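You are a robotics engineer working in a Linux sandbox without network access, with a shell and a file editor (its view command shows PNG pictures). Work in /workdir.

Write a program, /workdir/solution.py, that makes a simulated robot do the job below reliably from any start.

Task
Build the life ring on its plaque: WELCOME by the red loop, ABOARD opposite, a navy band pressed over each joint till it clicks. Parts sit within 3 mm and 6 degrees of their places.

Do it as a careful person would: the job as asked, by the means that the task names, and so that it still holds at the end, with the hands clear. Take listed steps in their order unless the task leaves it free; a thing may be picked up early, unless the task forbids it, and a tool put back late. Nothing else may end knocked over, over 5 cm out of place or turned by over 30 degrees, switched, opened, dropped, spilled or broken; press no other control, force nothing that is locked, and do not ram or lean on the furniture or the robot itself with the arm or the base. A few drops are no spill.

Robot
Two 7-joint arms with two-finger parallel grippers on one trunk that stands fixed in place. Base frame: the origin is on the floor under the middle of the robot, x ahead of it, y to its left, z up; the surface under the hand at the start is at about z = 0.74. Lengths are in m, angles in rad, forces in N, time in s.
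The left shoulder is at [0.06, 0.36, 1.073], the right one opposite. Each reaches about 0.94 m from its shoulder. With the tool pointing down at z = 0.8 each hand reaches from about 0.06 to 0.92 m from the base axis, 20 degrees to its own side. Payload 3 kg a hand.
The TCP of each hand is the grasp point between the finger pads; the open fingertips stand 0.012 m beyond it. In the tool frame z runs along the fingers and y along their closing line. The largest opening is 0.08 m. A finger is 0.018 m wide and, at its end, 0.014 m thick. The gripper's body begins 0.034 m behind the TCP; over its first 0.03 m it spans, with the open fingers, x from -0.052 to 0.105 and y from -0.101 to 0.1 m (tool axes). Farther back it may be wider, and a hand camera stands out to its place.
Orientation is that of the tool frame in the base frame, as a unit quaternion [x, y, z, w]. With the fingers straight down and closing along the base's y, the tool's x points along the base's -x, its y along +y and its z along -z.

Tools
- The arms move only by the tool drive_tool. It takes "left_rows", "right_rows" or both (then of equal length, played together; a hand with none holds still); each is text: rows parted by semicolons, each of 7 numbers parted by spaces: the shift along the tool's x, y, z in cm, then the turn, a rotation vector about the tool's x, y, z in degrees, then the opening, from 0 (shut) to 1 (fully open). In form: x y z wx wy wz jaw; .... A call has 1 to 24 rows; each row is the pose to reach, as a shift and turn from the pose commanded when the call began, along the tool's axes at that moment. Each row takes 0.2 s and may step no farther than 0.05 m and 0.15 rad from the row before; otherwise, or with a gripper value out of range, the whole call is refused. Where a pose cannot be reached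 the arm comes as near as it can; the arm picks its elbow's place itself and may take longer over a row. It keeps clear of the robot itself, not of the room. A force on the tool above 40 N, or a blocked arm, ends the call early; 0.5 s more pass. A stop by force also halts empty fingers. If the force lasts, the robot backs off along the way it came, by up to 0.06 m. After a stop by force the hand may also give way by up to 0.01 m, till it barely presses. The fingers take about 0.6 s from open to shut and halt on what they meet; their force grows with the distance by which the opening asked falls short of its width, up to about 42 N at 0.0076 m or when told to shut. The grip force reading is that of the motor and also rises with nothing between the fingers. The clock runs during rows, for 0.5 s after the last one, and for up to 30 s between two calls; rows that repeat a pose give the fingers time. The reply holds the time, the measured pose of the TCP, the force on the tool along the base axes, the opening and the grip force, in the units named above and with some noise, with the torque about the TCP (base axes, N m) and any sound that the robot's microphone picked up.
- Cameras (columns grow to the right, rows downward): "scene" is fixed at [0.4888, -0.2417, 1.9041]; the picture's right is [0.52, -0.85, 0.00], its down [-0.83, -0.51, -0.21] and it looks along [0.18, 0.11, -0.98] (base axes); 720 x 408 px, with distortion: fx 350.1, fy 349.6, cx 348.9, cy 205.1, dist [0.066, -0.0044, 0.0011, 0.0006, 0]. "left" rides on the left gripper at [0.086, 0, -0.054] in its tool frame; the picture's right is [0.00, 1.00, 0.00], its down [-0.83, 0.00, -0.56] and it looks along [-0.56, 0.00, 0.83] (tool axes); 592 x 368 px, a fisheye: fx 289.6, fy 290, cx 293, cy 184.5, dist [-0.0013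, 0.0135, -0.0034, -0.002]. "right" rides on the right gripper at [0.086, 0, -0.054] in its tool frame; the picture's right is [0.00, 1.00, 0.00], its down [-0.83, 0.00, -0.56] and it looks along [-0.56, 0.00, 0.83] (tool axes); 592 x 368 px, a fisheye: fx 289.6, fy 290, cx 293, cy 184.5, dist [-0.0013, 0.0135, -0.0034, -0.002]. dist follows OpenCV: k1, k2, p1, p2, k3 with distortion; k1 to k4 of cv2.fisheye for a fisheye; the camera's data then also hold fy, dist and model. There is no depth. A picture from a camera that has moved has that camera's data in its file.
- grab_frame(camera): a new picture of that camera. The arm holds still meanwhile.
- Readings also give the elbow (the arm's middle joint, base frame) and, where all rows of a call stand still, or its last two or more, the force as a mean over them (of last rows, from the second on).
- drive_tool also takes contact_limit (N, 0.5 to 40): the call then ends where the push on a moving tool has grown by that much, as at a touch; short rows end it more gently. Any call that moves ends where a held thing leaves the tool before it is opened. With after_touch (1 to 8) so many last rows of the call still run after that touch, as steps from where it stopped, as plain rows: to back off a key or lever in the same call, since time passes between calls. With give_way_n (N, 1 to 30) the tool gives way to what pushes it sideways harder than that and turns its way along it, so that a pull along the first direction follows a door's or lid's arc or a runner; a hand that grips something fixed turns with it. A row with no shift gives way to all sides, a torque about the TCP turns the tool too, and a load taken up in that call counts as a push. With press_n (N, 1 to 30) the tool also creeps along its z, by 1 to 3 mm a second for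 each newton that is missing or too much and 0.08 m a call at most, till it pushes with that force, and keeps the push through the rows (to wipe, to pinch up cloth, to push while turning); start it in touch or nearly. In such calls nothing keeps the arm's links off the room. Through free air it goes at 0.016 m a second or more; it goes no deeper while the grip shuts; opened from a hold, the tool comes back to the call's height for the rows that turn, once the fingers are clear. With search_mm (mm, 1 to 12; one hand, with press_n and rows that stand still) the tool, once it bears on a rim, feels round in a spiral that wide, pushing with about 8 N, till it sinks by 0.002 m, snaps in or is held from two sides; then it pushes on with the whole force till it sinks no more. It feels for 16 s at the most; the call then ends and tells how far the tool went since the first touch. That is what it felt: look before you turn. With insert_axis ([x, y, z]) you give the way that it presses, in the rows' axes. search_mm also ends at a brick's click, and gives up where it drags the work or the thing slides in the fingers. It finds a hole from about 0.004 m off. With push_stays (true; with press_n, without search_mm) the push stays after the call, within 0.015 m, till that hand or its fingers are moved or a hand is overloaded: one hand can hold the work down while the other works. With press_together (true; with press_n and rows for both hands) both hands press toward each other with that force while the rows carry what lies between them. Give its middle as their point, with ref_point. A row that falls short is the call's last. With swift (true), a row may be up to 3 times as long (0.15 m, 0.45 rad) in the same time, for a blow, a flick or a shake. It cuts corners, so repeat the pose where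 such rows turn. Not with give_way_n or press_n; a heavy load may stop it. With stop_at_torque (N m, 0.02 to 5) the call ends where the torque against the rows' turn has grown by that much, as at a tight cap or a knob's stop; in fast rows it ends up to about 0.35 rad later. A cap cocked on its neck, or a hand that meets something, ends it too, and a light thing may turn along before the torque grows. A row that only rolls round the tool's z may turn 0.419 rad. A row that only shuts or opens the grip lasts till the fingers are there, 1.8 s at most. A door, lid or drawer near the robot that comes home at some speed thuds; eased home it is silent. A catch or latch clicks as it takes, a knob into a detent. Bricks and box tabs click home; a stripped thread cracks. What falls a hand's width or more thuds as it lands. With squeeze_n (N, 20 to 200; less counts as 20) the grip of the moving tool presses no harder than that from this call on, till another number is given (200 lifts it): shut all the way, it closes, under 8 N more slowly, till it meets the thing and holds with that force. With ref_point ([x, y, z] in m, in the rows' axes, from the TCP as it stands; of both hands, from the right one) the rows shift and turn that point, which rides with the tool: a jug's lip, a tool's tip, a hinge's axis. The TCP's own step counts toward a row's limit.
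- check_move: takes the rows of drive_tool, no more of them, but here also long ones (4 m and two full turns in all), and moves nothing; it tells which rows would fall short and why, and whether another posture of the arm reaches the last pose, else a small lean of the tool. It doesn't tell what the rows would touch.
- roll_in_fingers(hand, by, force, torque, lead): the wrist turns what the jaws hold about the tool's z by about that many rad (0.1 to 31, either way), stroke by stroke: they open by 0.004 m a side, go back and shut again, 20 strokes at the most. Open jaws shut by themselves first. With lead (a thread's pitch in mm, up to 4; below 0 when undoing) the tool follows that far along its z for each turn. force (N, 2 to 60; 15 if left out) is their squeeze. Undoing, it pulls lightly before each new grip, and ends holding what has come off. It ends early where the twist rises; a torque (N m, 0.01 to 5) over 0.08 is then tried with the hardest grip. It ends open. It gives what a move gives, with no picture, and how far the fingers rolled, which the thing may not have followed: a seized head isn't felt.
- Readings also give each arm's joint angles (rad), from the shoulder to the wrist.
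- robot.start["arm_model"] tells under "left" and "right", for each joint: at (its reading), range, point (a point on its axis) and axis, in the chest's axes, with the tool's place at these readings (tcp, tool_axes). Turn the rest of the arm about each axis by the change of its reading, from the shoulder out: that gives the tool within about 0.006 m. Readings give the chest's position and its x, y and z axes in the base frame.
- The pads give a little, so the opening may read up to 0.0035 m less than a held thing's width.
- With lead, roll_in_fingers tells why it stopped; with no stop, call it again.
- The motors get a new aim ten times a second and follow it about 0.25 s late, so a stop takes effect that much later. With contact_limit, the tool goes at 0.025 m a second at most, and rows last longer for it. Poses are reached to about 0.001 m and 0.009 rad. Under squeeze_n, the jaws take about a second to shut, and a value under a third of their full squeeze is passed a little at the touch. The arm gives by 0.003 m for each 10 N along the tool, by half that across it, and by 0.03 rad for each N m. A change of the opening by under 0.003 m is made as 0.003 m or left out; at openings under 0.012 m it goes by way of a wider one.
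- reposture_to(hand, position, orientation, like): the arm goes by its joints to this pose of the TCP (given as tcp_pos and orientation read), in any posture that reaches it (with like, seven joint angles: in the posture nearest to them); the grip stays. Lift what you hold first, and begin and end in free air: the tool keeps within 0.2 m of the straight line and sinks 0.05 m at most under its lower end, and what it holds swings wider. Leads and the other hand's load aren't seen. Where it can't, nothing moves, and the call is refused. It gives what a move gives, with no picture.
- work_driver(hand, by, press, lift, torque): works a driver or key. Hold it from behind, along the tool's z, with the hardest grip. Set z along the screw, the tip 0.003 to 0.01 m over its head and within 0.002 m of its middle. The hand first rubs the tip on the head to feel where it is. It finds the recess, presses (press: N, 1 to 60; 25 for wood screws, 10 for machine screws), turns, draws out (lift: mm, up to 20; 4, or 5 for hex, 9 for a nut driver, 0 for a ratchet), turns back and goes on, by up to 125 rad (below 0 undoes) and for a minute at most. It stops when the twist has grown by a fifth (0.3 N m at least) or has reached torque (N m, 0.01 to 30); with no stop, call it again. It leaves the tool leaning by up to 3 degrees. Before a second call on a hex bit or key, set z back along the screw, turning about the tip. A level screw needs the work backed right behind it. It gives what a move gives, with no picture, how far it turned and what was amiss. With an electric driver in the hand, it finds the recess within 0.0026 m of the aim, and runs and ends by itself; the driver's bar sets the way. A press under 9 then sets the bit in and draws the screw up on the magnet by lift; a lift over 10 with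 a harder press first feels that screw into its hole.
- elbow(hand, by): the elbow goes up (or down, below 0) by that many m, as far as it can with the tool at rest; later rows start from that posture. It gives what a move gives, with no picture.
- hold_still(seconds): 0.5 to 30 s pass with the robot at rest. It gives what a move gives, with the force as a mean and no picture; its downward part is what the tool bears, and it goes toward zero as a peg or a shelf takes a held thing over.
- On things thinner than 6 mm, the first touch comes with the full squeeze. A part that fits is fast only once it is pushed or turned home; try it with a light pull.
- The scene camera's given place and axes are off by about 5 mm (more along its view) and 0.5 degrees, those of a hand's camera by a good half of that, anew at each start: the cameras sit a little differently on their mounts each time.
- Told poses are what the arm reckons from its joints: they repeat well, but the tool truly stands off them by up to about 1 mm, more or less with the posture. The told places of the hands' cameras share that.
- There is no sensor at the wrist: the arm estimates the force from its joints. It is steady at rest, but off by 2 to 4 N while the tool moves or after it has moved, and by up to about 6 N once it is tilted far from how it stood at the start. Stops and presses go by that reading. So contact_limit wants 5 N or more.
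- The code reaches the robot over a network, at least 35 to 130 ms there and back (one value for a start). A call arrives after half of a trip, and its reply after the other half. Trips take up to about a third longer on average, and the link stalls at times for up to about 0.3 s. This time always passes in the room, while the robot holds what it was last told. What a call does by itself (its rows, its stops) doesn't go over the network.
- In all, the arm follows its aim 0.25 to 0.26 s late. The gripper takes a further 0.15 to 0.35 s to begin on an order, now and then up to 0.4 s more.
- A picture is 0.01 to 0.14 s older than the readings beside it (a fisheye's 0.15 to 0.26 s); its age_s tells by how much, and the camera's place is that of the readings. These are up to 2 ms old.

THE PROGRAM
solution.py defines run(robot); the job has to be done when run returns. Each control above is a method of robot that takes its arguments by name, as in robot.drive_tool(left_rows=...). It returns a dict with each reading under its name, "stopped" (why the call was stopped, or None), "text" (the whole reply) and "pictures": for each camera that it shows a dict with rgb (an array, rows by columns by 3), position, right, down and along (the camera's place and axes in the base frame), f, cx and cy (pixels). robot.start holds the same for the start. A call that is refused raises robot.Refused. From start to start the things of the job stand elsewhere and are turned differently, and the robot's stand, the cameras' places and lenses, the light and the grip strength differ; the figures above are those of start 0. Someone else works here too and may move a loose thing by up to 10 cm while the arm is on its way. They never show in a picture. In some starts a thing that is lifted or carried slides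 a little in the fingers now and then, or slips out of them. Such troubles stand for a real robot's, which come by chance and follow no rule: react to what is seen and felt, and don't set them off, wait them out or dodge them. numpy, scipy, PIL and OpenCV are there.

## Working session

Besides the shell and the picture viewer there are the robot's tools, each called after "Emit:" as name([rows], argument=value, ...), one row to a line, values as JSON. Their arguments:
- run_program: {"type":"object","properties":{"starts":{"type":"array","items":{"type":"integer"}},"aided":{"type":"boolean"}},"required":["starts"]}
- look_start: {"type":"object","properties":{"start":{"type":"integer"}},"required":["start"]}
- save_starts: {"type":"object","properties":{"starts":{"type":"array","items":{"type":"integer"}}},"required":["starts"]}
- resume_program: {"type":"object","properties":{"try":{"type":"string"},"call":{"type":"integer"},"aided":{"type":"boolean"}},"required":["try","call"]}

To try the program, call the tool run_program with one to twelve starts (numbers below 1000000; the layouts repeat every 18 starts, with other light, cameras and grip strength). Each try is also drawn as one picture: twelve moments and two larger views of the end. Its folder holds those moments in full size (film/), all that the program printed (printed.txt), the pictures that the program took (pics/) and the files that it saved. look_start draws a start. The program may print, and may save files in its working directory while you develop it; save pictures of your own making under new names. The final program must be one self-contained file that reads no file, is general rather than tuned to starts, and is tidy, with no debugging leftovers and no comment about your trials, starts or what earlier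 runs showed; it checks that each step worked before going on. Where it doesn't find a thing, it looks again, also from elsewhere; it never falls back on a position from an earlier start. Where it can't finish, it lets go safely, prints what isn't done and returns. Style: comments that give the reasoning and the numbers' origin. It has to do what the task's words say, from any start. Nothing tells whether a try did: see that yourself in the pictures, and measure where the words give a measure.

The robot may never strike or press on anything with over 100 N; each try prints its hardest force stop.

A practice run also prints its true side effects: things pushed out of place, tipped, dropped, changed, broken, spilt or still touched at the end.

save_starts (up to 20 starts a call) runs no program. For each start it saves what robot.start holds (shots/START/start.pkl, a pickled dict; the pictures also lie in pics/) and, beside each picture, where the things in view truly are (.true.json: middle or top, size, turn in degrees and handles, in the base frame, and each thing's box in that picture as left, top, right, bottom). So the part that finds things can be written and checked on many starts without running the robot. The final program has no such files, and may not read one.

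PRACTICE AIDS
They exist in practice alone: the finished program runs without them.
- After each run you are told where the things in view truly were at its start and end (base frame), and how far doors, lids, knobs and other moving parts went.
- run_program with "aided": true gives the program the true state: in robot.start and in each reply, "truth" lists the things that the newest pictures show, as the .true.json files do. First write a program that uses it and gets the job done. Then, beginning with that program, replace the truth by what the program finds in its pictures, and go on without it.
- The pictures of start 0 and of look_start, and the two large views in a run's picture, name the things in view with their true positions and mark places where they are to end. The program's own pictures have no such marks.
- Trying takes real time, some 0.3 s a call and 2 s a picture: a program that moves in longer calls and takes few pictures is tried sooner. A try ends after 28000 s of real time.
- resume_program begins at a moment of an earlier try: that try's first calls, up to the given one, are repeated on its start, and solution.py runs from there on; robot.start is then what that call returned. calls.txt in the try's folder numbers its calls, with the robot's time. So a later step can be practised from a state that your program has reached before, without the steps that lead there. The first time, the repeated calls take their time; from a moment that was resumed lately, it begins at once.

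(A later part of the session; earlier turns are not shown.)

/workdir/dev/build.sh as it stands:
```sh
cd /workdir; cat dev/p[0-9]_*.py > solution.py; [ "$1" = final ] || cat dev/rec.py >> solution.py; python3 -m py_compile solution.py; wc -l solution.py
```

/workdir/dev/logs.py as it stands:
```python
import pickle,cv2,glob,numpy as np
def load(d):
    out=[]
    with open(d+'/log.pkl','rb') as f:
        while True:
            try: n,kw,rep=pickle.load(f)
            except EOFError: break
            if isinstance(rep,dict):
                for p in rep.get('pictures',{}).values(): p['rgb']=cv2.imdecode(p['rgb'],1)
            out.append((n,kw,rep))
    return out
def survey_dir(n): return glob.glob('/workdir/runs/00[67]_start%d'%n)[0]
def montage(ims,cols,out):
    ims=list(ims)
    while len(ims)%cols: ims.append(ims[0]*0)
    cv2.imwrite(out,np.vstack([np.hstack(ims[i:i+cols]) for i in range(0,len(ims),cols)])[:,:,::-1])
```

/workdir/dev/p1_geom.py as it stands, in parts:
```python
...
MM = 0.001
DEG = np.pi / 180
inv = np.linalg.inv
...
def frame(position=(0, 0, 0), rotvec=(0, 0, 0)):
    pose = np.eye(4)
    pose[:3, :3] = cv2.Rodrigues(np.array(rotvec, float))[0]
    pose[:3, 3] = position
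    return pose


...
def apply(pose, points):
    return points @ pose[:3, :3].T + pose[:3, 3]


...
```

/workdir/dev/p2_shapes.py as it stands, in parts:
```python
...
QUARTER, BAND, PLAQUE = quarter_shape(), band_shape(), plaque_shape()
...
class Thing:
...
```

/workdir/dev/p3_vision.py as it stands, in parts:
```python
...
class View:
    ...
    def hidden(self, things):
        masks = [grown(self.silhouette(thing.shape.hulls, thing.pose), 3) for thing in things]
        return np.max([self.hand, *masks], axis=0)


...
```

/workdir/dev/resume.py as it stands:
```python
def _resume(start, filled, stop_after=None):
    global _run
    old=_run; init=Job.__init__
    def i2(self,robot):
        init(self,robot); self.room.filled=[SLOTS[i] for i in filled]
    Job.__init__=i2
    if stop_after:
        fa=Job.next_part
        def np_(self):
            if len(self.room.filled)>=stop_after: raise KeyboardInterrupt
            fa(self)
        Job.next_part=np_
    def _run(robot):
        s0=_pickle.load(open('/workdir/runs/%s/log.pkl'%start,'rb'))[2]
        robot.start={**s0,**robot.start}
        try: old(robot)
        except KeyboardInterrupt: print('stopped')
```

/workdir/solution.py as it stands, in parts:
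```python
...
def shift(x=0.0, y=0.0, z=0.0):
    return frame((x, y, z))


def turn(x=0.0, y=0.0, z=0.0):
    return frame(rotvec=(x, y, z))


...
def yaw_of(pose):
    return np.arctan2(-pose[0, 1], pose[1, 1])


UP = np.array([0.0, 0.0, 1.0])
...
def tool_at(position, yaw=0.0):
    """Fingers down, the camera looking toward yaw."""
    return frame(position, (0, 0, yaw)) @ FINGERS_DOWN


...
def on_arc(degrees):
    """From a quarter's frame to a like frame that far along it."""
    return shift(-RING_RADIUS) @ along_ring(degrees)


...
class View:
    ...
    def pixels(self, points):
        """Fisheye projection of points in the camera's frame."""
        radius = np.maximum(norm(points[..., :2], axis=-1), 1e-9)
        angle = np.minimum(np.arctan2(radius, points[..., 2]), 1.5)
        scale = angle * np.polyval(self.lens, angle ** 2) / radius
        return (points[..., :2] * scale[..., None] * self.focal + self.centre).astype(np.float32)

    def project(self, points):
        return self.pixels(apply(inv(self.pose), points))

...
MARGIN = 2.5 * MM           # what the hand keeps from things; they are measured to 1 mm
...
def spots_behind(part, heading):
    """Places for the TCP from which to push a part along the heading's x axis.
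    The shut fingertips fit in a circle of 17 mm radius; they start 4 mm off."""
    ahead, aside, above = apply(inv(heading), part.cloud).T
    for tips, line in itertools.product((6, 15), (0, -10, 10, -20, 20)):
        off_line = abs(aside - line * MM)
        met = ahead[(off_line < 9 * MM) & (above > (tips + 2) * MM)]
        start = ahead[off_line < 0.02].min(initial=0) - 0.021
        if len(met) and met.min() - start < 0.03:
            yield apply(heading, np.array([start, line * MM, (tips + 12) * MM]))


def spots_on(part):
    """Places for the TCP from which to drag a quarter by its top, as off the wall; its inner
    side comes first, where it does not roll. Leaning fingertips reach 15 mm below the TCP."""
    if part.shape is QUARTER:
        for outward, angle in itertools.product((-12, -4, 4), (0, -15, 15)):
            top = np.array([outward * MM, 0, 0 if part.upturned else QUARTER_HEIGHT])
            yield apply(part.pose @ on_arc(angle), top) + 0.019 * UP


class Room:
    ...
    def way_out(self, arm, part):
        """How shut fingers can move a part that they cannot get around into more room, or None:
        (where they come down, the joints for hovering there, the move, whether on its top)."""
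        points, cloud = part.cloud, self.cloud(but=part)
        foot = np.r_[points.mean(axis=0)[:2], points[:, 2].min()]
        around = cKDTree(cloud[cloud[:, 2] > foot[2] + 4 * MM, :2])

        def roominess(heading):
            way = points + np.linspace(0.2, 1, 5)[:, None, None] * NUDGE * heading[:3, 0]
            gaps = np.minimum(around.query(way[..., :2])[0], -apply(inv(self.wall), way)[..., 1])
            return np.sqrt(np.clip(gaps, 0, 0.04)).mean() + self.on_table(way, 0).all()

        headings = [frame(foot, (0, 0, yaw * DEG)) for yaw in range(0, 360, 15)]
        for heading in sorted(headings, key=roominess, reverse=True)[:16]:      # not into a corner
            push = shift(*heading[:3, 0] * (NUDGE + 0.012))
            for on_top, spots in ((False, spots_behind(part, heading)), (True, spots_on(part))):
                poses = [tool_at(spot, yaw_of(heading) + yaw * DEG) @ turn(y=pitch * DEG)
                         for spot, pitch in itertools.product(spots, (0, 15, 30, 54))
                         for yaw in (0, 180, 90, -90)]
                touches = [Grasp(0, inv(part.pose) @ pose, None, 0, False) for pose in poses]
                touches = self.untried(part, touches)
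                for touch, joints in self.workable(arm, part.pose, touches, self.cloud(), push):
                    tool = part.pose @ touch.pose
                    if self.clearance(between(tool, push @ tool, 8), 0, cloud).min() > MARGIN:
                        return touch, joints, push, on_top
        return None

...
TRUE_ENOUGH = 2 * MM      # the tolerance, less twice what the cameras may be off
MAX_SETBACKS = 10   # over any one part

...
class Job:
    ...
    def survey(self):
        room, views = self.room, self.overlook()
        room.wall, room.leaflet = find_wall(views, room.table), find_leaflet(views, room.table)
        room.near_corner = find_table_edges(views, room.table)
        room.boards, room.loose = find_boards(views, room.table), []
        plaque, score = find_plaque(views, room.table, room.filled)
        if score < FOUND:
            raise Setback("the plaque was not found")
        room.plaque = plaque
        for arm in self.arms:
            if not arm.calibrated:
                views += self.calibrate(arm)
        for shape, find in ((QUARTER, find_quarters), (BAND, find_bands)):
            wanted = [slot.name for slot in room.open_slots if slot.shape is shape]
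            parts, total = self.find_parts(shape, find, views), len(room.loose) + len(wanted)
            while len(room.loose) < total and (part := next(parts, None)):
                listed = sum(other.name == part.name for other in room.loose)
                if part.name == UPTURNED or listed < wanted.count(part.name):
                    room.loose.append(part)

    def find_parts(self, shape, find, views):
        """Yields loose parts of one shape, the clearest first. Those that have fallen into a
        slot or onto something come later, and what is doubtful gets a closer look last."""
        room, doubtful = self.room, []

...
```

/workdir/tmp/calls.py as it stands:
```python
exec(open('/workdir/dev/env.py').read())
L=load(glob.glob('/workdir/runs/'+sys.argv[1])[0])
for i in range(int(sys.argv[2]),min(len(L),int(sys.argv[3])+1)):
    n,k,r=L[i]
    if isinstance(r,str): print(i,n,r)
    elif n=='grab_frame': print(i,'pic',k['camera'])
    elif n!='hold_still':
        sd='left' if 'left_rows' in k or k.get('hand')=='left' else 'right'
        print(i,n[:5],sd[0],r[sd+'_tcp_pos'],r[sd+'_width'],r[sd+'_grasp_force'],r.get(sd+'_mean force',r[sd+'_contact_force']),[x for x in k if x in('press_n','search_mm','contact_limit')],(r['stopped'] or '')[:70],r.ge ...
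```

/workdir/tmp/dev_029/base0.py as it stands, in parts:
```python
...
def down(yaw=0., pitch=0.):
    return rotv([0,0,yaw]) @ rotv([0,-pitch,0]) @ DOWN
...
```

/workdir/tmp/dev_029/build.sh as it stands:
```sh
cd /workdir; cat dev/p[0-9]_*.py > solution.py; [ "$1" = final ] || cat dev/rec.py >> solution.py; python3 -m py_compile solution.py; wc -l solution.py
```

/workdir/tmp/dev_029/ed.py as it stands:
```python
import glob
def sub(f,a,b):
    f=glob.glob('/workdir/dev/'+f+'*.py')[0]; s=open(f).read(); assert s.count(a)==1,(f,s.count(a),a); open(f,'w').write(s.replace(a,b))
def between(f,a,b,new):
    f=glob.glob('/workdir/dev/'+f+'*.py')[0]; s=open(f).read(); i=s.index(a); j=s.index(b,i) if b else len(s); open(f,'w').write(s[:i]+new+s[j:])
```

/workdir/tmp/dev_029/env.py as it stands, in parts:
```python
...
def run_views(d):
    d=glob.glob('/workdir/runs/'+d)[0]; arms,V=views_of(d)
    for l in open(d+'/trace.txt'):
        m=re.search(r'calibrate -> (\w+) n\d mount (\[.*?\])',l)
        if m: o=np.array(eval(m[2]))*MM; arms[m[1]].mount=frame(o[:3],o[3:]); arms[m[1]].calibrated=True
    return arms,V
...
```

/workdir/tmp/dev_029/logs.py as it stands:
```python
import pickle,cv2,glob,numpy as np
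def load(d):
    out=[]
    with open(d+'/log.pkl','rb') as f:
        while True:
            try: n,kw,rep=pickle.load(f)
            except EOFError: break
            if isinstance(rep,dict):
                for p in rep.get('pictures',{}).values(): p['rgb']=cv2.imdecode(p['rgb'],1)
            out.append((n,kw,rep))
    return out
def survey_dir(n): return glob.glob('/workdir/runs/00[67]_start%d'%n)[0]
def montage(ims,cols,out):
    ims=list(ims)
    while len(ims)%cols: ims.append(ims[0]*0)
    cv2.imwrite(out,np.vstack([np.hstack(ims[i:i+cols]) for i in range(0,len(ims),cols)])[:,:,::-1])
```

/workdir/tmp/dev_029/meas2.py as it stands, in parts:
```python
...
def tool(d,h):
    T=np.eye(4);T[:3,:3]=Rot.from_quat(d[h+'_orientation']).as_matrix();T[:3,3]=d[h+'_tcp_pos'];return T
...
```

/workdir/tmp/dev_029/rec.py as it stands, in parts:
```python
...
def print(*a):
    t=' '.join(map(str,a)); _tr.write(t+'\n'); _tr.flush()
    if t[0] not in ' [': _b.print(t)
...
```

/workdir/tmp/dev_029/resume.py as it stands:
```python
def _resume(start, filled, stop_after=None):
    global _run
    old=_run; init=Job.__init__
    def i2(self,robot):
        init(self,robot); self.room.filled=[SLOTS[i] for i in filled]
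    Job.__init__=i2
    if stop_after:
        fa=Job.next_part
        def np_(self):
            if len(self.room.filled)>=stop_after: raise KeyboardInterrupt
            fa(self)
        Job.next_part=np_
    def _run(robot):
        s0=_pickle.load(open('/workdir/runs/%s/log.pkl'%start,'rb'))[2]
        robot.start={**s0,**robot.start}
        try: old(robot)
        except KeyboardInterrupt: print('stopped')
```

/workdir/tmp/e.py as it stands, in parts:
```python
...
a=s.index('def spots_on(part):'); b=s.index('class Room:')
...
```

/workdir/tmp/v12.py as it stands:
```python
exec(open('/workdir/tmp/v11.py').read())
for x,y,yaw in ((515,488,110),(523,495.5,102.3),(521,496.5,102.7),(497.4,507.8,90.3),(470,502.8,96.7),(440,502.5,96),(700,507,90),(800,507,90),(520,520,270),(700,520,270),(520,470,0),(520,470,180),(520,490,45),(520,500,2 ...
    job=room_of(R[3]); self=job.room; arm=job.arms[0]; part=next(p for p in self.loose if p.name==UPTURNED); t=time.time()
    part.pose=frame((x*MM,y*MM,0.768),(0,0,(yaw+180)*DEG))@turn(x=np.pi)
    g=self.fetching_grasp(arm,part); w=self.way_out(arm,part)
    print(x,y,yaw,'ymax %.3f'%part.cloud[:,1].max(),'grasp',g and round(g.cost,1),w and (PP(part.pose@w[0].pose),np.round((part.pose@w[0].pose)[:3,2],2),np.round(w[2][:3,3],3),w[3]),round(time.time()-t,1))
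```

```bash
cd /workdir && grep -n -v "overlook\|travel\|seat band" runs/037_start118/trace.txt | cut -c1-230 | head -50; python3 tmp/calls.py 037_start118 51 64
```

```text
1:[38 653s] calibrate -> left n4 mount [0.7, 0.2, -0.7, -1.4, 0.4, -2.9] plaque [550.6, -15.1, 754.3] [0.0, 0.0, -173.1]
2:[51 673s] calibrate -> right n4 mount [1.0, 0.0, -2.0, -4.1, 3.3, 2.1] plaque [549.8, -13.3, 754.7] [0.1, 0.1, -173.2]
3:[51 673s] survey -> pl[598.3, -404.4, 748.9] [0.9, -0.1, -64.3]; pl[779.3, -460.6, 748.2] [1.5, -0.2, -60.4]; up[521.3, 497.2, 765.0] [-0.9, -0.4, 102.6]; ba[671.5, -235.2, 748.3] [3.5, -0.6, 131.0]; ba[804.7, -315.0, 743.9] [-1
4:[51 673s] nudge left upturned quarter cost 0.0   
5:    refit upturne 0.93 d=[1.3, -0.1, -3.4, -0.8, -2.6, -1.1] [521.7, 495.8, 768.3] [-3.6, 0.4, 103.7]
6:  [58 712s drive_tool] stopped in row 2 (left hand): TOUCH 
7:Looking again: the upturned quarter had to be pushed clear.
8:[86 748s] survey -> pl[598.2, -404.1, 749.2] [0.7, -0.2, -64.5]; pl[778.7, -459.9, 748.4] [0.5, -0.2, -60.3]; up[499.8, 464.5, 766.3] [-1.1, -0.1, 107.2]; ba[671.5, -235.7, 748.4] [-0.0, 0.2, 131.8]; ba[594.0, 294.4, 747.5] [0.0
9:[86 748s] take_hold left upturned quarter cost 12.1
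10:    refit upturne 0.94 d=[-0.3, -1.2, -3.2, -0.6, 2.3, -0.6] [500.9, 465.1, 769.5] [1.2, 0.5, 107.8]
11:[90 775s] take_hold left upturned quarter cost 12.2
12:    refit upturne 1.00 d=[1.1, 0.7, 0.9, 1.5, -2.4, 0.6] [500.6, 463.8, 768.6] [-1.2, -1.1, 107.2]
13:    refit upturne 0.99 d=[-0.2, -0.3, -0.5, -0.3, 2.1, -0.2] [500.8, 464.1, 769.1] [0.9, -0.7, 107.5]
14:    refit upturne(held) 0.96 d=[-0.8, -2.9, 3.9, 2.3, -0.0, 0.0] 
15:[100 792s] turn_over left
16:    refit upturne 0.00 d=[-0.0, 0.0, 0.0, -0.0, -0.0, 0.0] [550.0, -0.0, 940.7] [-45.0, 45.0, -70.0]
17:Looking again: the upturned quarter is not where it was seen.
18:[110 814s] set_down left
19:  [113 823s drive_tool] stopped in row 5 (left hand): TOUCH 
20:[143 860s] survey -> pl[598.5, -404.4, 748.8] [0.7, -0.1, -64.5]; pl[779.4, -460.2, 747.9] [0.4, 0.0, -60.3]; up[422.4, 181.4, 768.6] [-1.5, -0.3, -116.9]; ba[672.0, -235.9, 748.1] [-0.3, -0.2, 131.3]; ba[804.9, -315.4, 743.7] 
21:[143 860s] take_hold left upturned quarter cost 2.8
22:    refit upturne 0.98 d=[0.1, -0.9, -0.9, -0.1, 1.3, -0.1] [421.7, 181.9, 769.5] [-0.2, -0.2, -116.8]
23:[147 886s] take_hold left upturned quarter cost 2.8
24:    refit upturne 0.94 d=[0.6, 1.2, 1.1, 0.1, -1.4, 0.0] [422.9, 181.9, 768.4] [-1.7, -0.3, -116.8]
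25:    refit upturne 0.95 d=[0.2, 0.2, -0.5, 0.1, 1.7, 0.0] [423.2, 182.0, 768.9] [-0.0, -0.4, -116.8]
26:    refit upturne(held) 0.95 d=[0.6, 0.1, 0.1, -0.2, -0.1, -0.9] 
27:[156 897s] turn_over left
28:    refit upturne 0.94 d=[0.1, 0.5, 2.0, -1.7, 0.0, 1.2] [549.9, -2.0, 940.3] [-1.2, -87.9, -35.7]
29:    refit ABOARD (held) 0.85 d=[1.0, 0.2, -0.6, 0.0, -0.0, 0.1] 
30:[169 924s] set_down right 
31:[175 942s] take_hold right ABOARD quarter cost 0.0
32:    refit ABOARD  1.00 d=[-0.0, 0.5, -0.1, 0.2, -0.1, -0.5] [460.0, -260.5, 740.7] [0.1, 0.2, 179.5]
33:    refit ABOARD  0.99 d=[-0.0, -0.3, 0.0, -0.2, -0.3, 0.0] [460.1, -260.2, 740.7] [0.4, 0.0, 179.5]
34:    refit ABOARD (held) 1.00 d=[1.2, -0.2, -0.1, -0.4, -0.1, 0.2] 
35:[185 954s] fit_part right ABOARD quarter  180
36:    refit ABOARD (held) 1.00 d=[-0.1, 0.0, 0.1, -0.0, -0.1, -0.1] 
37:    refit plaque 0.91 d=[-0.6, -0.6, 1.3, -0.0, -0.0, -0.3] 
38:    refit ABOARD (held) 0.99 d=[-0.0, -0.0, -0.1, 0.1, -0.1, -0.1] 
39:    refit plaque 0.93 d=[-0.3, 0.3, -0.2, 0.0, -0.1, 0.0] 
40:    refit plaque 0.93 d=[0.8, -0.1, -0.5, 0.0, -0.0, 0.1] 
41:    seat ABOARD  n1 1.00 0.3mm 0.3deg
42:stopped
51 pic right
52 repos r [0.4199, -0.3295, 1.03] 0.0801 0.0 [-0.5, 1.8, 1.0] []  
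53 drive l [0.4199, 0.3306, 1.03] 0.0 30.6 [-1.02, -0.48, -2.14] []  
54 repos l [0.4934, 0.4447, 0.8248] 0.0 30.4 [1.1, -0.8, -0.8] []  
56 pic left
57 drive l [0.5241, 0.4909, 0.7876] 0.0 30.4 [-0.52, -0.92, -1.65] ['contact_limit']  
58 drive l [0.5252, 0.4906, 0.7824] 0.0 30.0 [0.6, -0.9, 0.7] ['contact_limit'] stopped in row 2 (left hand): the force on the tool changed by as much 
59 drive l [0.5052, 0.4557, 0.7815] 0.0 30.1 [1.2, 0.5, 7.15] ['press_n']  
60 drive l [0.5036, 0.4542, 0.7908] 0.0 30.2 [0.59, -1.23, -1.58] []  
61 drive l [0.4804, 0.4086, 0.8306] 0.0 30.5 [0.77, -1.26, -1.74] []  
62 drive l [0.4804, 0.4087, 0.8305] 0.0795 0.0 [1.05, -1.23, -1.93] []  
63 repos l [0.5605, 0.1004, 1.0001] 0.0795 0.1 [-1.0, 0.2, -0.6] []  
```

```bash
cd /workdir && python3 tmp/calls.py 037_start118 96 114; ls runs/037_start118/pics | grep png | tr '\n' ' ' | tail -c 700; sed -n 1,80p dev/p3_vision.py
```

```text
96 pic left
97 drive l [0.5341, 0.4811, 0.7713] 0.0745 0.0 [0.8, -1.41, -1.14] ['contact_limit']  
98 drive l [0.5343, 0.4807, 0.7731] 0.0462 38.7 [0.02, -0.55, 1.75] []  
99 drive l [0.5343, 0.4808, 0.8279] 0.0445 32.4 [0.07, 0.54, -2.81] []  
100 pic left
101 repos l [0.5386, 0.4108, 0.8434] 0.0445 32.3 [-0.7, -0.6, -2.8] []  
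102 repos l [0.5755, 0.1107, 0.9492] 0.0434 36.6 [-4.6, 0.6, 3.6] []  
103 repos r [0.6084, -0.1376, 0.9506] 0.0801 0.0 [0.0, 0.6, 2.0] []  
104 drive r [0.6088, -0.1372, 0.9503] 0.0599 0.1 [0.0, 0.58, 2.02] []  
105 drive r [0.5874, -0.0807, 0.95] 0.0599 0.1 [0.62, 1.16, 1.11] []  
106 drive l [0.5226, -0.0057, 0.9238] 0.0434 37.0 [-3.51, 0.51, 2.31] []  
107 pic right
108 drive r [0.6092, -0.137, 0.9502] 0.0599 0.0 [-0.2, 1.44, 1.1] []  
109 drive l [0.5754, 0.1107, 0.9486] 0.0434 37.0 [-5.62, 0.57, 2.14] []  
110 drive l [0.5754, 0.1106, 0.9487] 0.0434 37.0 [-5.65, 0.33, 2.03] []  
111 repos r [0.4201, -0.3297, 1.0302] 0.0599 0.0 [-0.2, 2.0, 0.8] []  
112 repos l [0.3885, 0.1902, 0.8189] 0.0434 36.7 [-1.5, 0.6, -1.9] []  
113 drive l [0.3887, 0.1895, 0.7766] 0.0434 36.4 [-2.93, 2.03, 7.79] ['contact_limit'] stopped in row 5 (left hand): the force on the tool changed by as much 
114 drive l [0.3887, 0.1894, 0.7766] 0.0574 0.0 [-0.5, 1.53, -0.05] []  
355_right.png 358_right.png 361_right.png 364_right.png 367_left.png 370_left.png 373_left.png 376_left.png 380_left.png 383_left.png 386_left.png 389_left.png 393_right.png 396_right.png 399_right.png 402_right.png 408_left.png 417_left.png 420_left.png 423_left.png 426_left.png 430_right.png 433_right.png 436_right.png 439_right.png 443_left.png 448_left.png 450_left.png 454_left.png 461_right.png 477_left.png 480_left.png 483_left.png 486_left.png 489_right.png 492_right.png 495_right.png 498_right.png 503_left.png 506_left.png 508_left.png 512_left.png 518_right.png 525_right.png 536_right.png 538_right.png 542_right.png 545_right.png 548_right.png 555_right.png # --------------------------------------------------------------------------------------
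# Measuring: a shape's outline is fitted to the edges in the hand cameras' pictures
# --------------------------------------------------------------------------------------

class View:
    """One picture of a hand camera, with the hand's state when it was taken."""

    def __init__(self, arm, picture):
        self.arm, self.tool, self.opening = arm, arm.pose, arm.width
        if arm.camera is None:
            axes = Rotation.from_matrix(np.c_[picture["right"], picture["down"], picture["along"]])
            arm.camera = inv(self.tool) @ frame(picture["position"], axes.as_rotvec())
        self.focal = np.array([picture["f"], picture.get("fy", picture["f"])])
        self.centre = np.array([picture["cx"], picture["cy"]])
        self.lens = np.r_[np.asarray(picture["dist"])[3::-1], 1]
        # Table, walls and hand are all nearly grey, so they give the colour cast.
        image = np.asarray(picture["rgb"], np.float32)
        samples = image[::4, ::4].reshape(-1, 3)
        greyness = samples.min(axis=1) / (samples.max(axis=1) + 10) * (samples.max(axis=1) < 250)
        grey = samples[greyness >= min(0.62, np.percentile(greyness, 90))].mean(axis=0) + 1
        gains = grey.mean() / grey
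        self.image = np.minimum(image * gains, 255 * gains.min())      # glare stays white

    @property
    def pose(self):
        return self.tool @ self.arm.camera @ self.arm.mount

    def pixels(self, points):
        """Fisheye projection of points in the camera's frame."""
        radius = np.maximum(norm(points[..., :2], axis=-1), 1e-9)
        angle = np.minimum(np.arctan2(radius, points[..., 2]), 1.5)
        scale = angle * np.polyval(self.lens, angle ** 2) / radius
        return (points[..., :2] * scale[..., None] * self.focal + self.centre).astype(np.float32)

    def project(self, points):
        return self.pixels(apply(inv(self.pose), points))

    def silhouette(self, hulls, pose):
        mask = np.zeros(self.image.shape[:2], np.uint8)
        for hull in np.round(self.project(apply(pose, hulls)) * 16).astype(np.int32):
            cv2.fillConvexPoly(mask, cv2.convexHull(hull), 1, shift=4)
        return mask

    def hand(self):
        """Pixels that show the hand itself, or the lens's dark rim from 1.09 rad off its axis."""
        boxes = hand_boxes(self.opening)
        # The body is drawn in slices, because the fisheye bends its long edges.
        cuts = np.linspace(*boxes[4, 1], 9)
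        pieces = [*boxes[:4]] + [((-0.03, 0.03), span, (-0.09, boxes[4, 2, 1]))
                                 for span in zip(cuts, cuts[1:])]
        mask = self.silhouette(np.array([corners(box) for box in pieces]), self.tool)
        if not self.arm.calibrated:
            mask = grown(mask, 12)      # a mount that is 4 mm off, seen from 0.1 m
        rows, columns = np.indices(mask.shape)
        mask[np.hypot(columns - self.centre[0], rows - self.centre[1]) > 1.09 * self.focal[0]] = 1
        mask[[0, -1]] = mask[:, [0, -1]] = 1
        return grown(mask, 3)

    def hidden(self, things):
        masks = [grown(self.silhouette(thing.shape.hulls, thing.pose), 3) for thing in things]
        return np.max([self.hand, *masks], axis=0)


def grown(mask, radius):
    return cv2.dilate(mask, cv2.getStructuringElement(cv2.MORPH_ELLIPSE, (2 * radius + 1,) * 2))


def sample(image, pixels, method=cv2.INTER_LINEAR):
    values = cv2.remap(image, pixels.reshape(len(pixels), -1, 2), None, method,
                       borderMode=cv2.BORDER_REPLICATE)
    return values.reshape(pixels.shape[:-1] + image.shape[2:])


def marked(mask, pixels):
    return sample(mask, pixels, cv2.INTER_NEAREST) > 0


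def behind(points, eye, quarter):
    """Which points a quarter hides from an eye; rays are followed for its width and more."""
```

```bash
cd /workdir && cat > tmp/v14.py <<'EOF'
exec(open('/workdir/dev/env.py').read())
L=load('/workdir/runs/037_start118')
arms,V=run_views('037_start118'); v=next(v for v in V if v.n==107)
for p in ((598.2,-404.1,749.2,-64.5),(778.7,-459.9,748.4,-60.3)):
    t=Thing('q',QUARTER,frame(np.array(p[:3])*MM,(0,0,p[3]*DEG))); print('q',v.hidden([t]).mean(),apply(inv(v.pose),t.place).round(2))
for p in ((671.5,-235.7,748.4,131),(804.7,-315,744,23)):
    t=Thing('b',BAND,frame(np.array(p[:3])*MM,(0,0,p[3]*DEG))); print('b',v.hidden([t]).mean(),apply(inv(v.pose),t.place).round(2))
cv2.imwrite('/workdir/tmp/a.png',v.rgb[...,::-1])
EOF
python3 tmp/v14.py
```

```text
q 1.0 [-0.04  0.03 -0.28]
q 0.17451435810810811 [-0.16  0.17 -0.33]
b 0.17451435810810811 [-0.14  0.02 -0.13]
b 0.17451435810810811 [-0.22  0.13 -0.2 ]
```

```bash
cd /workdir && cat > tmp/e.py <<'EOF'
exec(open('/workdir/dev/ed.py').read())
sub('p3','''        for hull in np.round(self.project(apply(pose, hulls)) * 16).astype(np.int32):
''','''        hulls = apply(inv(self.pose) @ pose, hulls)
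        in_front = hulls[hulls[..., 2].max(axis=1) > 0]
        for hull in np.round(self.pixels(in_front) * 16).astype(np.int32):
''')
sub('p7','MAX_SETBACKS = 10 ','MAX_SETBACKS = 15 ')
sub('p7','had to be pushed clear','had to be moved clear')
EOF
python3 tmp/e.py; python3 tmp/v14.py; grep -n "def apply" -A5 dev/p1_geom.py; sh dev/build.sh; cat dev/resume.py >> solution.py; echo "_resume('032_start82',[0],2)" >> solution.py; sed -n '480,487p' runs/036_start118/calls.txt
```

```text
q 0.17451435810810811 [-0.04  0.03 -0.28]
q 0.17451435810810811 [-0.16  0.17 -0.33]
b 0.17451435810810811 [-0.14  0.02 -0.13]
b 0.17451435810810811 [-0.22  0.13 -0.2 ]
49:def apply(pose, points):
50-    return points @ pose[:3, :3].T + pose[:3, 3]
51-
52-
53-def offset_of(pose):
54-    return np.r_[pose[:3, 3], rotvec_of(pose)]
2016 solution.py
480 952.5 s hold_still
481 952.5 s grab_frame
482 954.5 s reposture_to
483 955.6 s hold_still
484 955.6 s grab_frame
485 987.4 s reposture_to
486 988.5 s hold_still
487 988.5 s grab_frame
```

Emit:
resume_program(try="036_start118", call=483)

```text
start 118: the program ran to its end; ended at 2231 s after 591 calls; force stops 0; side effects: none; picture: runs/038_start118/film.png
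truly, at the start (base frame, m): round plaque middle [0.668, -0.031, 0.753], turned 94.0 degrees; welcome ring quarter middle [0.799, 0.359, 0.762], turned 30.0 degrees; aboard ring quarter middle [0.557, 0.395, 0.763], turned 3.0 degrees; plain ring quarter middle [0.775, -0.452, 0.763], turned -151.0 degrees; plain ring quarter middle [0.596, -0.396, 0.763], turned -155.0 degrees; navy band middle [0.758, 0.168, 0.761], turned -79.0 degrees; navy band middle [0.594, 0.296, 0.765], turned 86.0 degrees; navy band middle [0.808, -0.315, 0.761], turned -22.0 degrees; navy band middle [0.673, -0.236, 0.765], turned 86.0 degrees; life ring parts board middle [0.665, 0.326, 0.744], turned -97.0 degrees; life ring parts board middle [0.691, -0.36, 0.744], turned -93.0 degrees
truly, at the end (base frame, m): round plaque middle [0.533, -0.016, 0.753], turned 97.0 degrees; welcome ring quarter middle [0.473, -0.023, 0.768], turned 97.0 degrees; aboard ring quarter middle [0.511, 0.514, 0.754], turned -6.0 degrees; plain ring quarter middle [0.775, -0.452, 0.763], turned -151.0 degrees; plain ring quarter middle [0.596, -0.396, 0.763], turned -155.0 degrees; navy band middle [0.758, 0.168, 0.761], turned -79.0 degrees; navy band middle [0.594, 0.296, 0.765], turned 86.0 degrees; navy band middle [0.808, -0.315, 0.761], turned -22.0 degrees; navy band middle [0.673, -0.236, 0.765], turned 86.0 degrees; life ring parts board middle [0.665, 0.326, 0.744], turned -97.0 degrees; life ring parts board middle [0.691, -0.36, 0.744], turned -93.0 degrees
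Looking again: the upturned quarter had to be moved clear.
Looking again: the upturned quarter had to be moved clear.
Looking again: the upturned quarter had to be moved clear.
Looking again: the upturned quarter had to be moved clear.
Looking again: the upturned quarter had to be moved clear.
Looking again: the upturned quarter had to be moved clear.
Looking again: the upturned quarter had to be moved clear.
Looking again: the upturned quarter had to be moved clear.
Looking again: the upturned quarter had to be moved clear.
Looking again: the upturned quarter had to be moved clear.
Looking again: the upturned quarter had to be moved clear.
Looking again: the upturned quarter had to be moved clear.
Looking again: the upturned quarter had to be moved clear.
Looking again: the upturned quarter had to be moved clear.
Looking again: the upturned quarter had to be moved clear.
Not done: ABOARD quarter at 180 degrees, plain quarter at 90 degrees, plain quarter at 270 degrees, band at 45 degrees, band at 135 degrees, band at 225 degrees, band at 315 degrees (the upturned quarter had to be moved clear).
```

```bash
cd /workdir && grep "refit upt" runs/038_start118/trace.txt | cut -c1-130 | head -16; python3 tmp/calls.py 038_start118 53 400 | grep "contact_limit\|press_n" | cut -c1-110 | head -24; cat > tmp/v14.py <<'EOF'
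exec(open('/workdir/dev/env.py').read())
arms,V=run_views('038_start118'); W=[v for v in V[16:] if v.tool[2,3]<0.9][:4]
ims=[v.rgb[::-1,::-1,::-1] for v in W]
cv2.imwrite('/workdir/tmp/a.png',np.vstack([np.hstack(ims[i:i+2]) for i in (0,2)]))
EOF
python3 tmp/v14.py
```

```text
    refit upturne 0.89 d=[1.3, -2.7, -4.2, -0.0, -1.2, -0.1] [440.7, 501.4, 768.3] [-2.3, -0.1, 96.8]
    refit upturne 0.92 d=[1.5, -1.4, -4.1, -0.9, 0.5, -1.0] [443.2, 504.5, 768.6] [-0.8, -0.0, 92.4]
    refit upturne 0.88 d=[0.4, -1.1, -2.7, -0.5, -0.0, -0.8] [442.9, 506.7, 768.4] [-0.7, 0.0, 90.7]
    refit upturne 0.95 d=[0.9, -0.5, -3.6, -0.3, 1.3, -0.7] [442.1, 507.8, 768.8] [-0.1, -0.0, 90.2]
    refit upturne 0.94 d=[0.8, -0.5, -3.5, -0.2, 0.6, -0.8] [472.0, 503.6, 768.5] [-0.7, -0.2, 85.2]
    refit upturne 0.92 d=[0.5, -0.1, -3.0, -0.3, 0.2, -0.7] [473.2, 505.0, 768.6] [-0.6, -0.3, 86.7]
    refit upturne 0.93 d=[1.0, -0.7, -3.8, -0.4, 0.5, -0.8] [474.7, 505.5, 768.7] [-0.7, -0.1, 88.5]
    refit upturne 0.90 d=[0.6, -0.8, -3.8, -0.4, 0.6, -1.0] [477.7, 503.2, 768.9] [-0.5, -0.2, 96.1]
    refit upturne 0.90 d=[0.7, -0.8, -2.9, -0.4, 0.1, -0.6] [481.7, 506.7, 768.5] [-0.6, -0.3, 89.7]
    refit upturne 0.89 d=[1.0, -0.7, -3.2, -0.8, 0.4, -0.8] [482.5, 507.2, 768.4] [-0.6, -0.1, 89.7]
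    refit upturne 0.97 d=[-1.2, -0.8, -4.1, -1.0, 5.0, -0.8] [482.4, 505.6, 769.1] [-20.8, 0.1, 90.3]
    refit upturne 0.92 d=[0.6, -0.9, -3.2, -0.5, 0.4, -0.8] [484.9, 507.4, 768.6] [-0.5, -0.1, 90.4]
    refit upturne 0.95 d=[0.2, -1.2, -1.9, -0.5, -2.1, -0.8] [485.0, 506.6, 767.5] [-8.4, 0.1, 90.2]
    refit upturne 0.93 d=[1.3, -0.7, -2.9, -0.5, -0.1, -0.9] [482.3, 504.1, 768.4] [-1.0, -0.0, 87.4]
    refit upturne 0.93 d=[0.4, -0.5, -3.6, -0.6, 0.8, -0.9] [480.5, 508.1, 769.0] [-0.0, 0.1, 90.4]
63 drive l [0.4408, 0.5051, 0.7876] 0.0 29.8 [0.5, -0.09, -1.66] ['contact_limit']  
64 drive l [0.4411, 0.5051, 0.782] 0.0 29.2 [1.5, -0.2, -0.6] ['contact_limit'] stopped in row 2 (left hand): 
65 drive l [0.441, 0.4625, 0.7714] 0.0 29.8 [0.53, 0.34, -1.71] ['press_n']  
105 drive l [0.4438, 0.5009, 0.7875] 0.0 29.1 [-0.03, -1.1, -1.58] ['contact_limit']  
106 drive l [0.4437, 0.5006, 0.7823] 0.0 29.3 [0.9, -0.1, -0.9] ['contact_limit'] stopped in row 2 (left hand)
107 drive l [0.444, 0.4591, 0.7658] 0.0 29.3 [1.49, -0.31, -0.69] ['press_n']  
141 drive l [0.4665, 0.5062, 0.7874] 0.0 30.5 [1.16, -0.52, -0.79] ['contact_limit']  
142 drive l [0.4665, 0.5058, 0.7822] 0.0 30.4 [0.5, -1.1, -0.6] ['contact_limit'] stopped in row 2 (left hand)
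143 drive l [0.4663, 0.4645, 0.7665] 0.0 30.0 [0.92, -0.47, -1.03] ['press_n']  
177 drive l [0.3508, 0.4968, 0.7687] 0.0 30.5 [0.8, -0.68, -1.77] ['contact_limit']  
178 drive l [0.3932, 0.4961, 0.7691] 0.0 30.7 [0.21, -0.42, -1.79] ['contact_limit']  
212 drive l [0.4725, 0.4998, 0.7876] 0.0 29.9 [0.76, -0.65, -1.59] ['contact_limit']  
213 drive l [0.4724, 0.4996, 0.7822] 0.0 30.3 [0.2, -0.1, 0.3] ['contact_limit'] stopped in row 2 (left hand):
214 drive l [0.4617, 0.4593, 0.7703] 0.0 30.2 [0.87, 0.04, -1.56] ['press_n']  
254 drive l [0.4731, 0.5006, 0.7872] 0.0 28.4 [1.25, -0.87, -1.63] ['contact_limit']  
255 drive l [0.473, 0.5007, 0.7823] 0.0 28.1 [0.5, -1.1, -1.2] ['contact_limit'] stopped in row 2 (left hand):
256 drive l [0.4623, 0.4604, 0.7662] 0.0 28.0 [0.41, -0.43, -1.49] ['press_n']  
290 drive l [0.4751, 0.5017, 0.7881] 0.0 29.0 [0.78, -1.03, -1.96] ['contact_limit']  
291 drive l [0.4752, 0.5016, 0.7822] 0.0 29.1 [1.3, -0.8, -2.2] ['contact_limit'] stopped in row 2 (left hand)
292 drive l [0.4747, 0.46, 0.7689] 0.0 29.4 [1.27, 0.09, -1.5] ['press_n']  
326 drive l [0.4544, 0.4996, 0.7876] 0.0 29.1 [-0.13, -1.95, -2.08] ['contact_limit']  
327 drive l [0.454, 0.4996, 0.7819] 0.0 29.3 [0.0, -0.3, 0.3] ['contact_limit'] stopped in row 2 (left hand): 
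328 drive l [0.4432, 0.4589, 0.7686] 0.0 28.9 [0.59, -0.95, -0.85] ['press_n']  
363 drive l [0.4817, 0.5024, 0.7875] 0.0 30.1 [0.13, -1.13, -1.53] ['contact_limit']  
```

View /workdir/tmp/a.png

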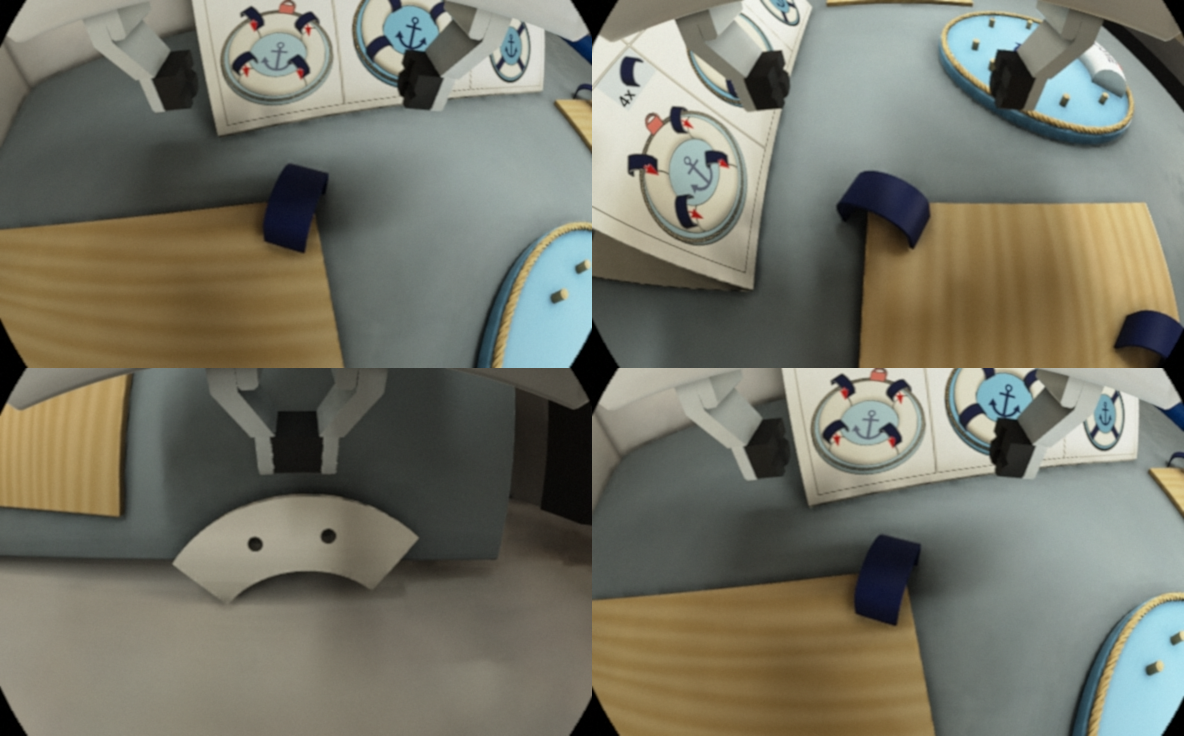

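```bash
cd /workdir && cat > tmp/e.py <<'EOF'
exec(open('/workdir/dev/ed.py').read())
sub('p6','''            yield apply(heading, np.array([start, line * MM, (tips + 12) * MM]))
''','''            yield heading @ tool_at((start, line * MM, (tips + 12) * MM))
''')
sub('p6','''    """Places for the TCP from which to push a part along the heading's x axis.
''','''    """Poses of the upright hand from which to push a part along the heading's x axis.
''')
sub('p6','''    """Places for the TCP from which to drag a quarter by its top, as off the wall; its inner
    side comes first, where it does not roll. Leaning fingertips reach 15 mm below the TCP."""
''','''    """Poses of the upright hand from which to drag a quarter by its top, as off the wall. Only
    a press on its inner side keeps it from rolling. Leaning fingertips reach 15 mm down."""
''')
sub('p6','itertools.product((-12, -4, 4), (0, -15, 15))','itertools.product((14, 10, 6), (0, -15, 15))')
sub('p6','for outward, angle in','for inward, angle in')
sub('p6','np.array([outward * MM, 0, 0 if','np.array([-inward * MM, 0, 0 if')
sub('p6','yield apply(part.pose @ on_arc(angle), top) + 0.019 * UP','yield tool_at(apply(part.pose @ on_arc(angle), top) + 0.019 * UP)')
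sub('p6','''                poses = [tool_at(spot, yaw_of(heading) + yaw * DEG) @ turn(y=pitch * DEG)
''','''                poses = [spot @ turn(z=yaw * DEG) @ turn(y=pitch * DEG)
''')
sub('p7','''                    room.loose.append(part)

    def find_parts''','''                    room.loose.append(part)
        # The wall is assumed nearer than it is; a part that lies against it shows by how much.
        beyond = [apply(inv(room.wall), part.cloud)[:, 1].max() for part in room.loose]
        room.wall = room.wall @ shift(y=np.clip(max(beyond, default=0) - MARGIN, 0, 0.012))

    def find_parts''')
EOF
python3 tmp/e.py; sed -i 's/    g=self.fetching_grasp/    self.wall=self.wall@shift(y=np.clip(apply(inv(self.wall),part.cloud)[:,1].max()-MARGIN,0,0.012)); g=self.fetching_grasp/' tmp/v12.py; python3 tmp/v12.py; sh dev/build.sh; cat dev/resume.py >> solution.py; echo "_resume('032_start82',[0],2)" >> solution.py; sed -i 's/^MAX_SETBACKS = 15/MAX_SETBACKS = 5/' solution.py
```

```text
515 488 110 ymax 0.542 grasp None ('[510.2, 501.2, 787.0] [54.0, 0.0, -90.0]', array([-0.  ,  0.81, -0.59]), array([-0.036, -0.021,  0.   ]), True) 5.3
523 495.5 102.3 ymax 0.545 grasp None ('[520.0, 509.2, 787.0] [54.0, 0.0, -90.0]', array([ 0.  ,  0.81, -0.59]), array([-0.036, -0.021,  0.   ]), True) 4.2
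521 496.5 102.7 ymax 0.546 grasp None ('[517.9, 510.2, 787.0] [54.0, 0.0, -90.0]', array([ 0.  ,  0.81, -0.59]), array([-0.036, -0.021,  0.   ]), True) 5.2
497.4 507.8 90.3 ymax 0.549 grasp None ('[497.3, 517.8, 787.0] [54.0, 0.0, -90.0]', array([ 0.  ,  0.81, -0.59]), array([-0.021, -0.036,  0.   ]), True) 5.5
470 502.8 96.7 ymax 0.549 grasp None ('[468.4, 516.7, 787.0] [54.0, 0.0, -90.0]', array([ 0.  ,  0.81, -0.59]), array([-0.011, -0.041,  0.   ]), True) 4.5
440 502.5 96 ymax 0.548 grasp None ('[438.5, 516.4, 787.0] [54.0, 0.0, -90.0]', array([ 0.  ,  0.81, -0.59]), array([-0.   , -0.042,  0.   ]), True) 5.9
700 507 90 ymax 0.548 grasp None ('[700.0, 517.0, 787.0] [54.0, 0.0, -90.0]', array([ 0.  ,  0.81, -0.59]), array([ 0.036, -0.021,  0.   ]), True) 4.8
800 507 90 ymax 0.548 grasp None ('[800.0, 517.0, 787.0] [54.0, 0.0, -90.0]', array([ 0.  ,  0.81, -0.59]), array([ 0.03, -0.03,  0.  ]), True) 4.6
520 520 270 ymax 0.542 grasp 10.9 ('[520.0, 506.0, 787.0] [54.0, 0.0, -90.0]', array([ 0.  ,  0.81, -0.59]), array([-0.03, -0.03,  0.  ]), True) 2.5
700 520 270 ymax 0.542 grasp 10.9 ('[700.0, 506.0, 787.0] [54.0, 0.0, -90.0]', array([ 0.  ,  0.81, -0.59]), array([ 0.036, -0.021,  0.   ]), True) 2.7
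520 470 0 ymax 0.547 grasp 2.8 ('[569.7, 470.2, 767.3] [30.0, -0.0, -60.0]', array([-0.25,  0.43, -0.87]), array([-0.036, -0.021,  0.   ]), False) 0.2
520 470 180 ymax 0.547 grasp 2.8 ('[506.0, 470.0, 787.0] [0.0, -0.0, 90.0]', array([ 0.,  0., -1.]), array([-0.036, -0.021,  0.   ]), True) 0.4
520 490 45 ymax 0.551 grasp 9.2 ('[529.9, 499.9, 787.0] [54.0, 0.0, -90.0]', array([ 0.  ,  0.81, -0.59]), array([-0.021, -0.036,  0.   ]), True) 1.3
520 500 235 ymax 0.538 grasp 3.7 ('[512.0, 488.5, 787.0] [54.0, 0.0, -90.0]', array([ 0.  ,  0.81, -0.59]), array([-0.03, -0.03,  0.  ]), True) 0.4
2019 solution.py
```

Emit:
resume_program(try="036_start118", call=483)

```text
start 118: the program ran to its end; ended at 1285 s after 173 calls; force stops 0; side effects: none; picture: runs/039_start118/film.png
truly, at the start (base frame, m): round plaque middle [0.668, -0.031, 0.753], turned 94.0 degrees; welcome ring quarter middle [0.799, 0.359, 0.762], turned 30.0 degrees; aboard ring quarter middle [0.557, 0.395, 0.763], turned 3.0 degrees; plain ring quarter middle [0.775, -0.452, 0.763], turned -151.0 degrees; plain ring quarter middle [0.596, -0.396, 0.763], turned -155.0 degrees; navy band middle [0.758, 0.168, 0.761], turned -79.0 degrees; navy band middle [0.594, 0.296, 0.765], turned 86.0 degrees; navy band middle [0.808, -0.315, 0.761], turned -22.0 degrees; navy band middle [0.673, -0.236, 0.765], turned 86.0 degrees; life ring parts board middle [0.665, 0.326, 0.744], turned -97.0 degrees; life ring parts board middle [0.691, -0.36, 0.744], turned -93.0 degrees
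truly, at the end (base frame, m): round plaque middle [0.533, -0.016, 0.753], turned 97.0 degrees; welcome ring quarter middle [0.473, -0.023, 0.768], turned 97.0 degrees; aboard ring quarter middle [0.629, -0.004, 0.768], turned -84.0 degrees; plain ring quarter middle [0.775, -0.452, 0.763], turned -151.0 degrees; plain ring quarter middle [0.596, -0.396, 0.763], turned -155.0 degrees; navy band middle [0.758, 0.168, 0.761], turned -79.0 degrees; navy band middle [0.594, 0.296, 0.765], turned 86.0 degrees; navy band middle [0.808, -0.315, 0.761], turned -22.0 degrees; navy band middle [0.673, -0.236, 0.765], turned 86.0 degrees; leaflet middle [0.939, 0.003, 0.873], turned -90.0 degrees; life ring parts board middle [0.665, 0.326, 0.744], turned -97.0 degrees; life ring parts board middle [0.691, -0.36, 0.744], turned -93.0 degrees
Looking again: the upturned quarter had to be moved clear.
Looking again: something slipped from the left hand.
stopped
```

```bash
cd /workdir && grep -n -v "overlook\|travel\|seat band" runs/039_start118/trace.txt | cut -c1-200 | head -40; python3 tmp/calls.py 039_start118 53 110 | grep -v repos | cut -c1-150 | head -24
```

```text
1:[38 1009s] calibrate -> left n4 mount [0.3, 0.5, -1.4, -2.0, 0.2, -3.1] plaque [550.7, -15.2, 754.6] [0.0, 0.1, -173.1]
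2:[51 1029s] calibrate -> right n4 mount [0.8, -0.6, -1.5, -4.8, 3.5, 0.3] plaque [549.9, -13.2, 754.5] [0.1, 0.1, -173.2]
3:[51 1029s] survey -> pl[598.4, -404.7, 748.9] [0.7, -0.2, -64.6]; pl[779.2, -459.7, 748.9] [0.4, -0.2, -60.6]; up[439.8, 501.7, 766.2] [-1.1, -0.3, 96.1]; ba[672.0, -235.4, 749.3] [0.8, -1.0, 131.1]
4:[51 1029s] nudge left upturned quarter cost 0.0   
5:    refit upturne 0.98 d=[0.4, -1.0, -2.5, -0.3, 0.2, -0.8] [440.9, 501.4, 768.7] [-0.8, -0.1, 96.9]
6:  [58 1066s drive_tool] stopped in row 2 (left hand): TOUCH 
7:Looking again: the upturned quarter had to be moved clear.
8:[86 1102s] survey -> pl[598.7, -404.7, 749.2] [1.0, -0.3, -64.4]; pl[779.2, -460.5, 748.8] [0.8, -0.3, -60.5]; up[439.3, 465.5, 766.0] [-1.5, -0.4, 96.2]; ba[594.3, 294.4, 747.9] [0.1, 0.1, 130.7]; 
9:[86 1102s] take_hold left upturned quarter cost 10.2
10:    refit upturne 0.96 d=[0.5, -0.7, -3.5, 0.2, 1.7, -0.5] [440.0, 465.0, 769.5] [0.2, -0.6, 96.7]
11:    refit upturne 0.98 d=[0.5, -0.2, 0.3, -0.0, 0.2, -0.2] [440.3, 464.6, 769.2] [0.4, -0.6, 96.9]
12:  [95 1137s drive_tool] stopped in row 6 (left hand): the held thing left the tool 
13:Looking again: something slipped from the left hand.
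14:[121 1169s] survey -> pl[598.5, -404.1, 749.0] [0.8, -0.2, -64.6]; pl[779.3, -459.9, 748.0] [0.2, 0.0, -60.4]; up[446.4, 477.6, 767.3] [-1.1, -0.2, 116.1]; ba[672.1, -235.7, 748.1] [-0.3, -0.4, 131
15:[121 1169s] take_hold left upturned quarter cost 12.2
16:    refit upturne 0.98 d=[0.4, -0.9, -0.8, 0.4, -1.7, -0.2] [447.4, 477.6, 768.1] [-2.8, -0.6, 116.3]
17:    refit upturne 1.00 d=[0.2, -0.0, -0.8, -0.0, 3.1, -0.2] [447.6, 477.4, 768.9] [0.3, -0.6, 116.4]
18:    refit upturne(held) 0.86 d=[-0.9, -3.2, 2.4, -0.3, 0.0, -1.3] 
19:[131 1204s] turn_over left
20:    refit upturne 0.94 d=[1.2, 1.1, 4.6, 5.5, -2.2, -2.0] [553.1, -3.8, 940.4] [-47.1, 42.8, -77.6]
21:    refit ABOARD (held) 0.90 d=[0.1, 0.1, -0.5, -0.0, -0.0, -0.2] 
22:[145 1236s] set_down right 
23:[150 1248s] take_hold right ABOARD quarter cost 0.0
24:    refit ABOARD  1.00 d=[0.5, -0.2, -0.0, 0.1, -0.5, 0.1] [500.3, -260.4, 740.4] [0.5, 0.1, -29.9]
25:    refit ABOARD  0.98 d=[0.0, -0.4, -0.0, -0.1, -0.5, -0.1] [500.1, -260.7, 740.4] [1.0, 0.0, -30.0]
26:    refit ABOARD (held) 0.86 d=[0.6, 0.6, 0.6, -0.8, -3.4, 0.1] 
27:[160 1260s] fit_part right ABOARD quarter  180
28:    refit ABOARD (held) 0.89 d=[0.3, 0.0, -0.1, -0.5, -1.2, -0.1] 
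29:    refit plaque 0.97 d=[-0.2, -0.4, 1.0, -0.0, -0.0, -0.1] 
30:    refit ABOARD (held) 0.88 d=[-0.3, -0.1, 0.2, 0.4, 1.0, 0.2] 
31:    refit plaque 0.94 d=[0.1, -0.1, -0.1, -0.0, -0.0, 0.1] 
32:  [168 1278s drive_tool] stopped in row 2 (right hand): TOUCH 
33:    refit plaque 0.98 d=[-0.2, 0.1, -0.1, -0.0, 0.0, -0.1] 
34:    seat ABOARD  n1 1.00 0.4mm 1.2deg
35:stopped
53 drive l [0.4199, 0.3296, 1.0299] 0.0 30.2 [-3.44, 0.86, -2.44] []  
56 pic left
57 drive l [0.4397, 0.5153, 0.7881] 0.0 29.8 [0.31, -2.38, -1.61] ['contact_limit']  
58 drive l [0.4396, 0.5154, 0.7824] 0.0 29.6 [-0.7, 0.2, -1.1] ['contact_limit'] stopped in row 2 (left hand): the force on the tool changed by as muc
59 drive l [0.4395, 0.4751, 0.7818] 0.0 30.2 [-0.65, 3.75, 8.9] ['press_n']  
60 drive l [0.4396, 0.4733, 0.7916] 0.0 30.3 [0.4, -1.01, -1.98] []  
61 drive l [0.4402, 0.4228, 0.8329] 0.0 29.9 [0.0, 0.75, -3.4] []  
62 drive l [0.4402, 0.4229, 0.8329] 0.0798 0.2 [0.03, 0.97, -3.79] []  
65 pic left
68 pic left
71 pic left
74 pic left
77 pic right
80 pic right
83 pic right
86 pic right
87 drive l [0.42, 0.33, 1.0302] 0.0748 0.0 [-1.64, 0.45, -1.18] []  
90 pic left
91 drive l [0.467, 0.457, 0.7986] 0.0748 0.1 [0.49, -2.16, -0.82] ['contact_limit']  
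92 pic left
93 drive l [0.4771, 0.4758, 0.7704] 0.0748 0.1 [-0.47, -0.57, -2.2] ['contact_limit']  
94 drive l [0.4771, 0.4756, 0.7705] 0.044 38.8 [0.1, -0.3, -2.6] []  
95 drive l [0.4771, 0.4762, 0.8275] 0.0353 0.0 [0.23, 0.02, -1.73] [] stopped in row 6 (left hand): the held thing left the tool; the comman 
97 drive l [0.4773, 0.4762, 0.8275] 0.0795 0.0 [0.88, -0.02, -1.41] []  
```

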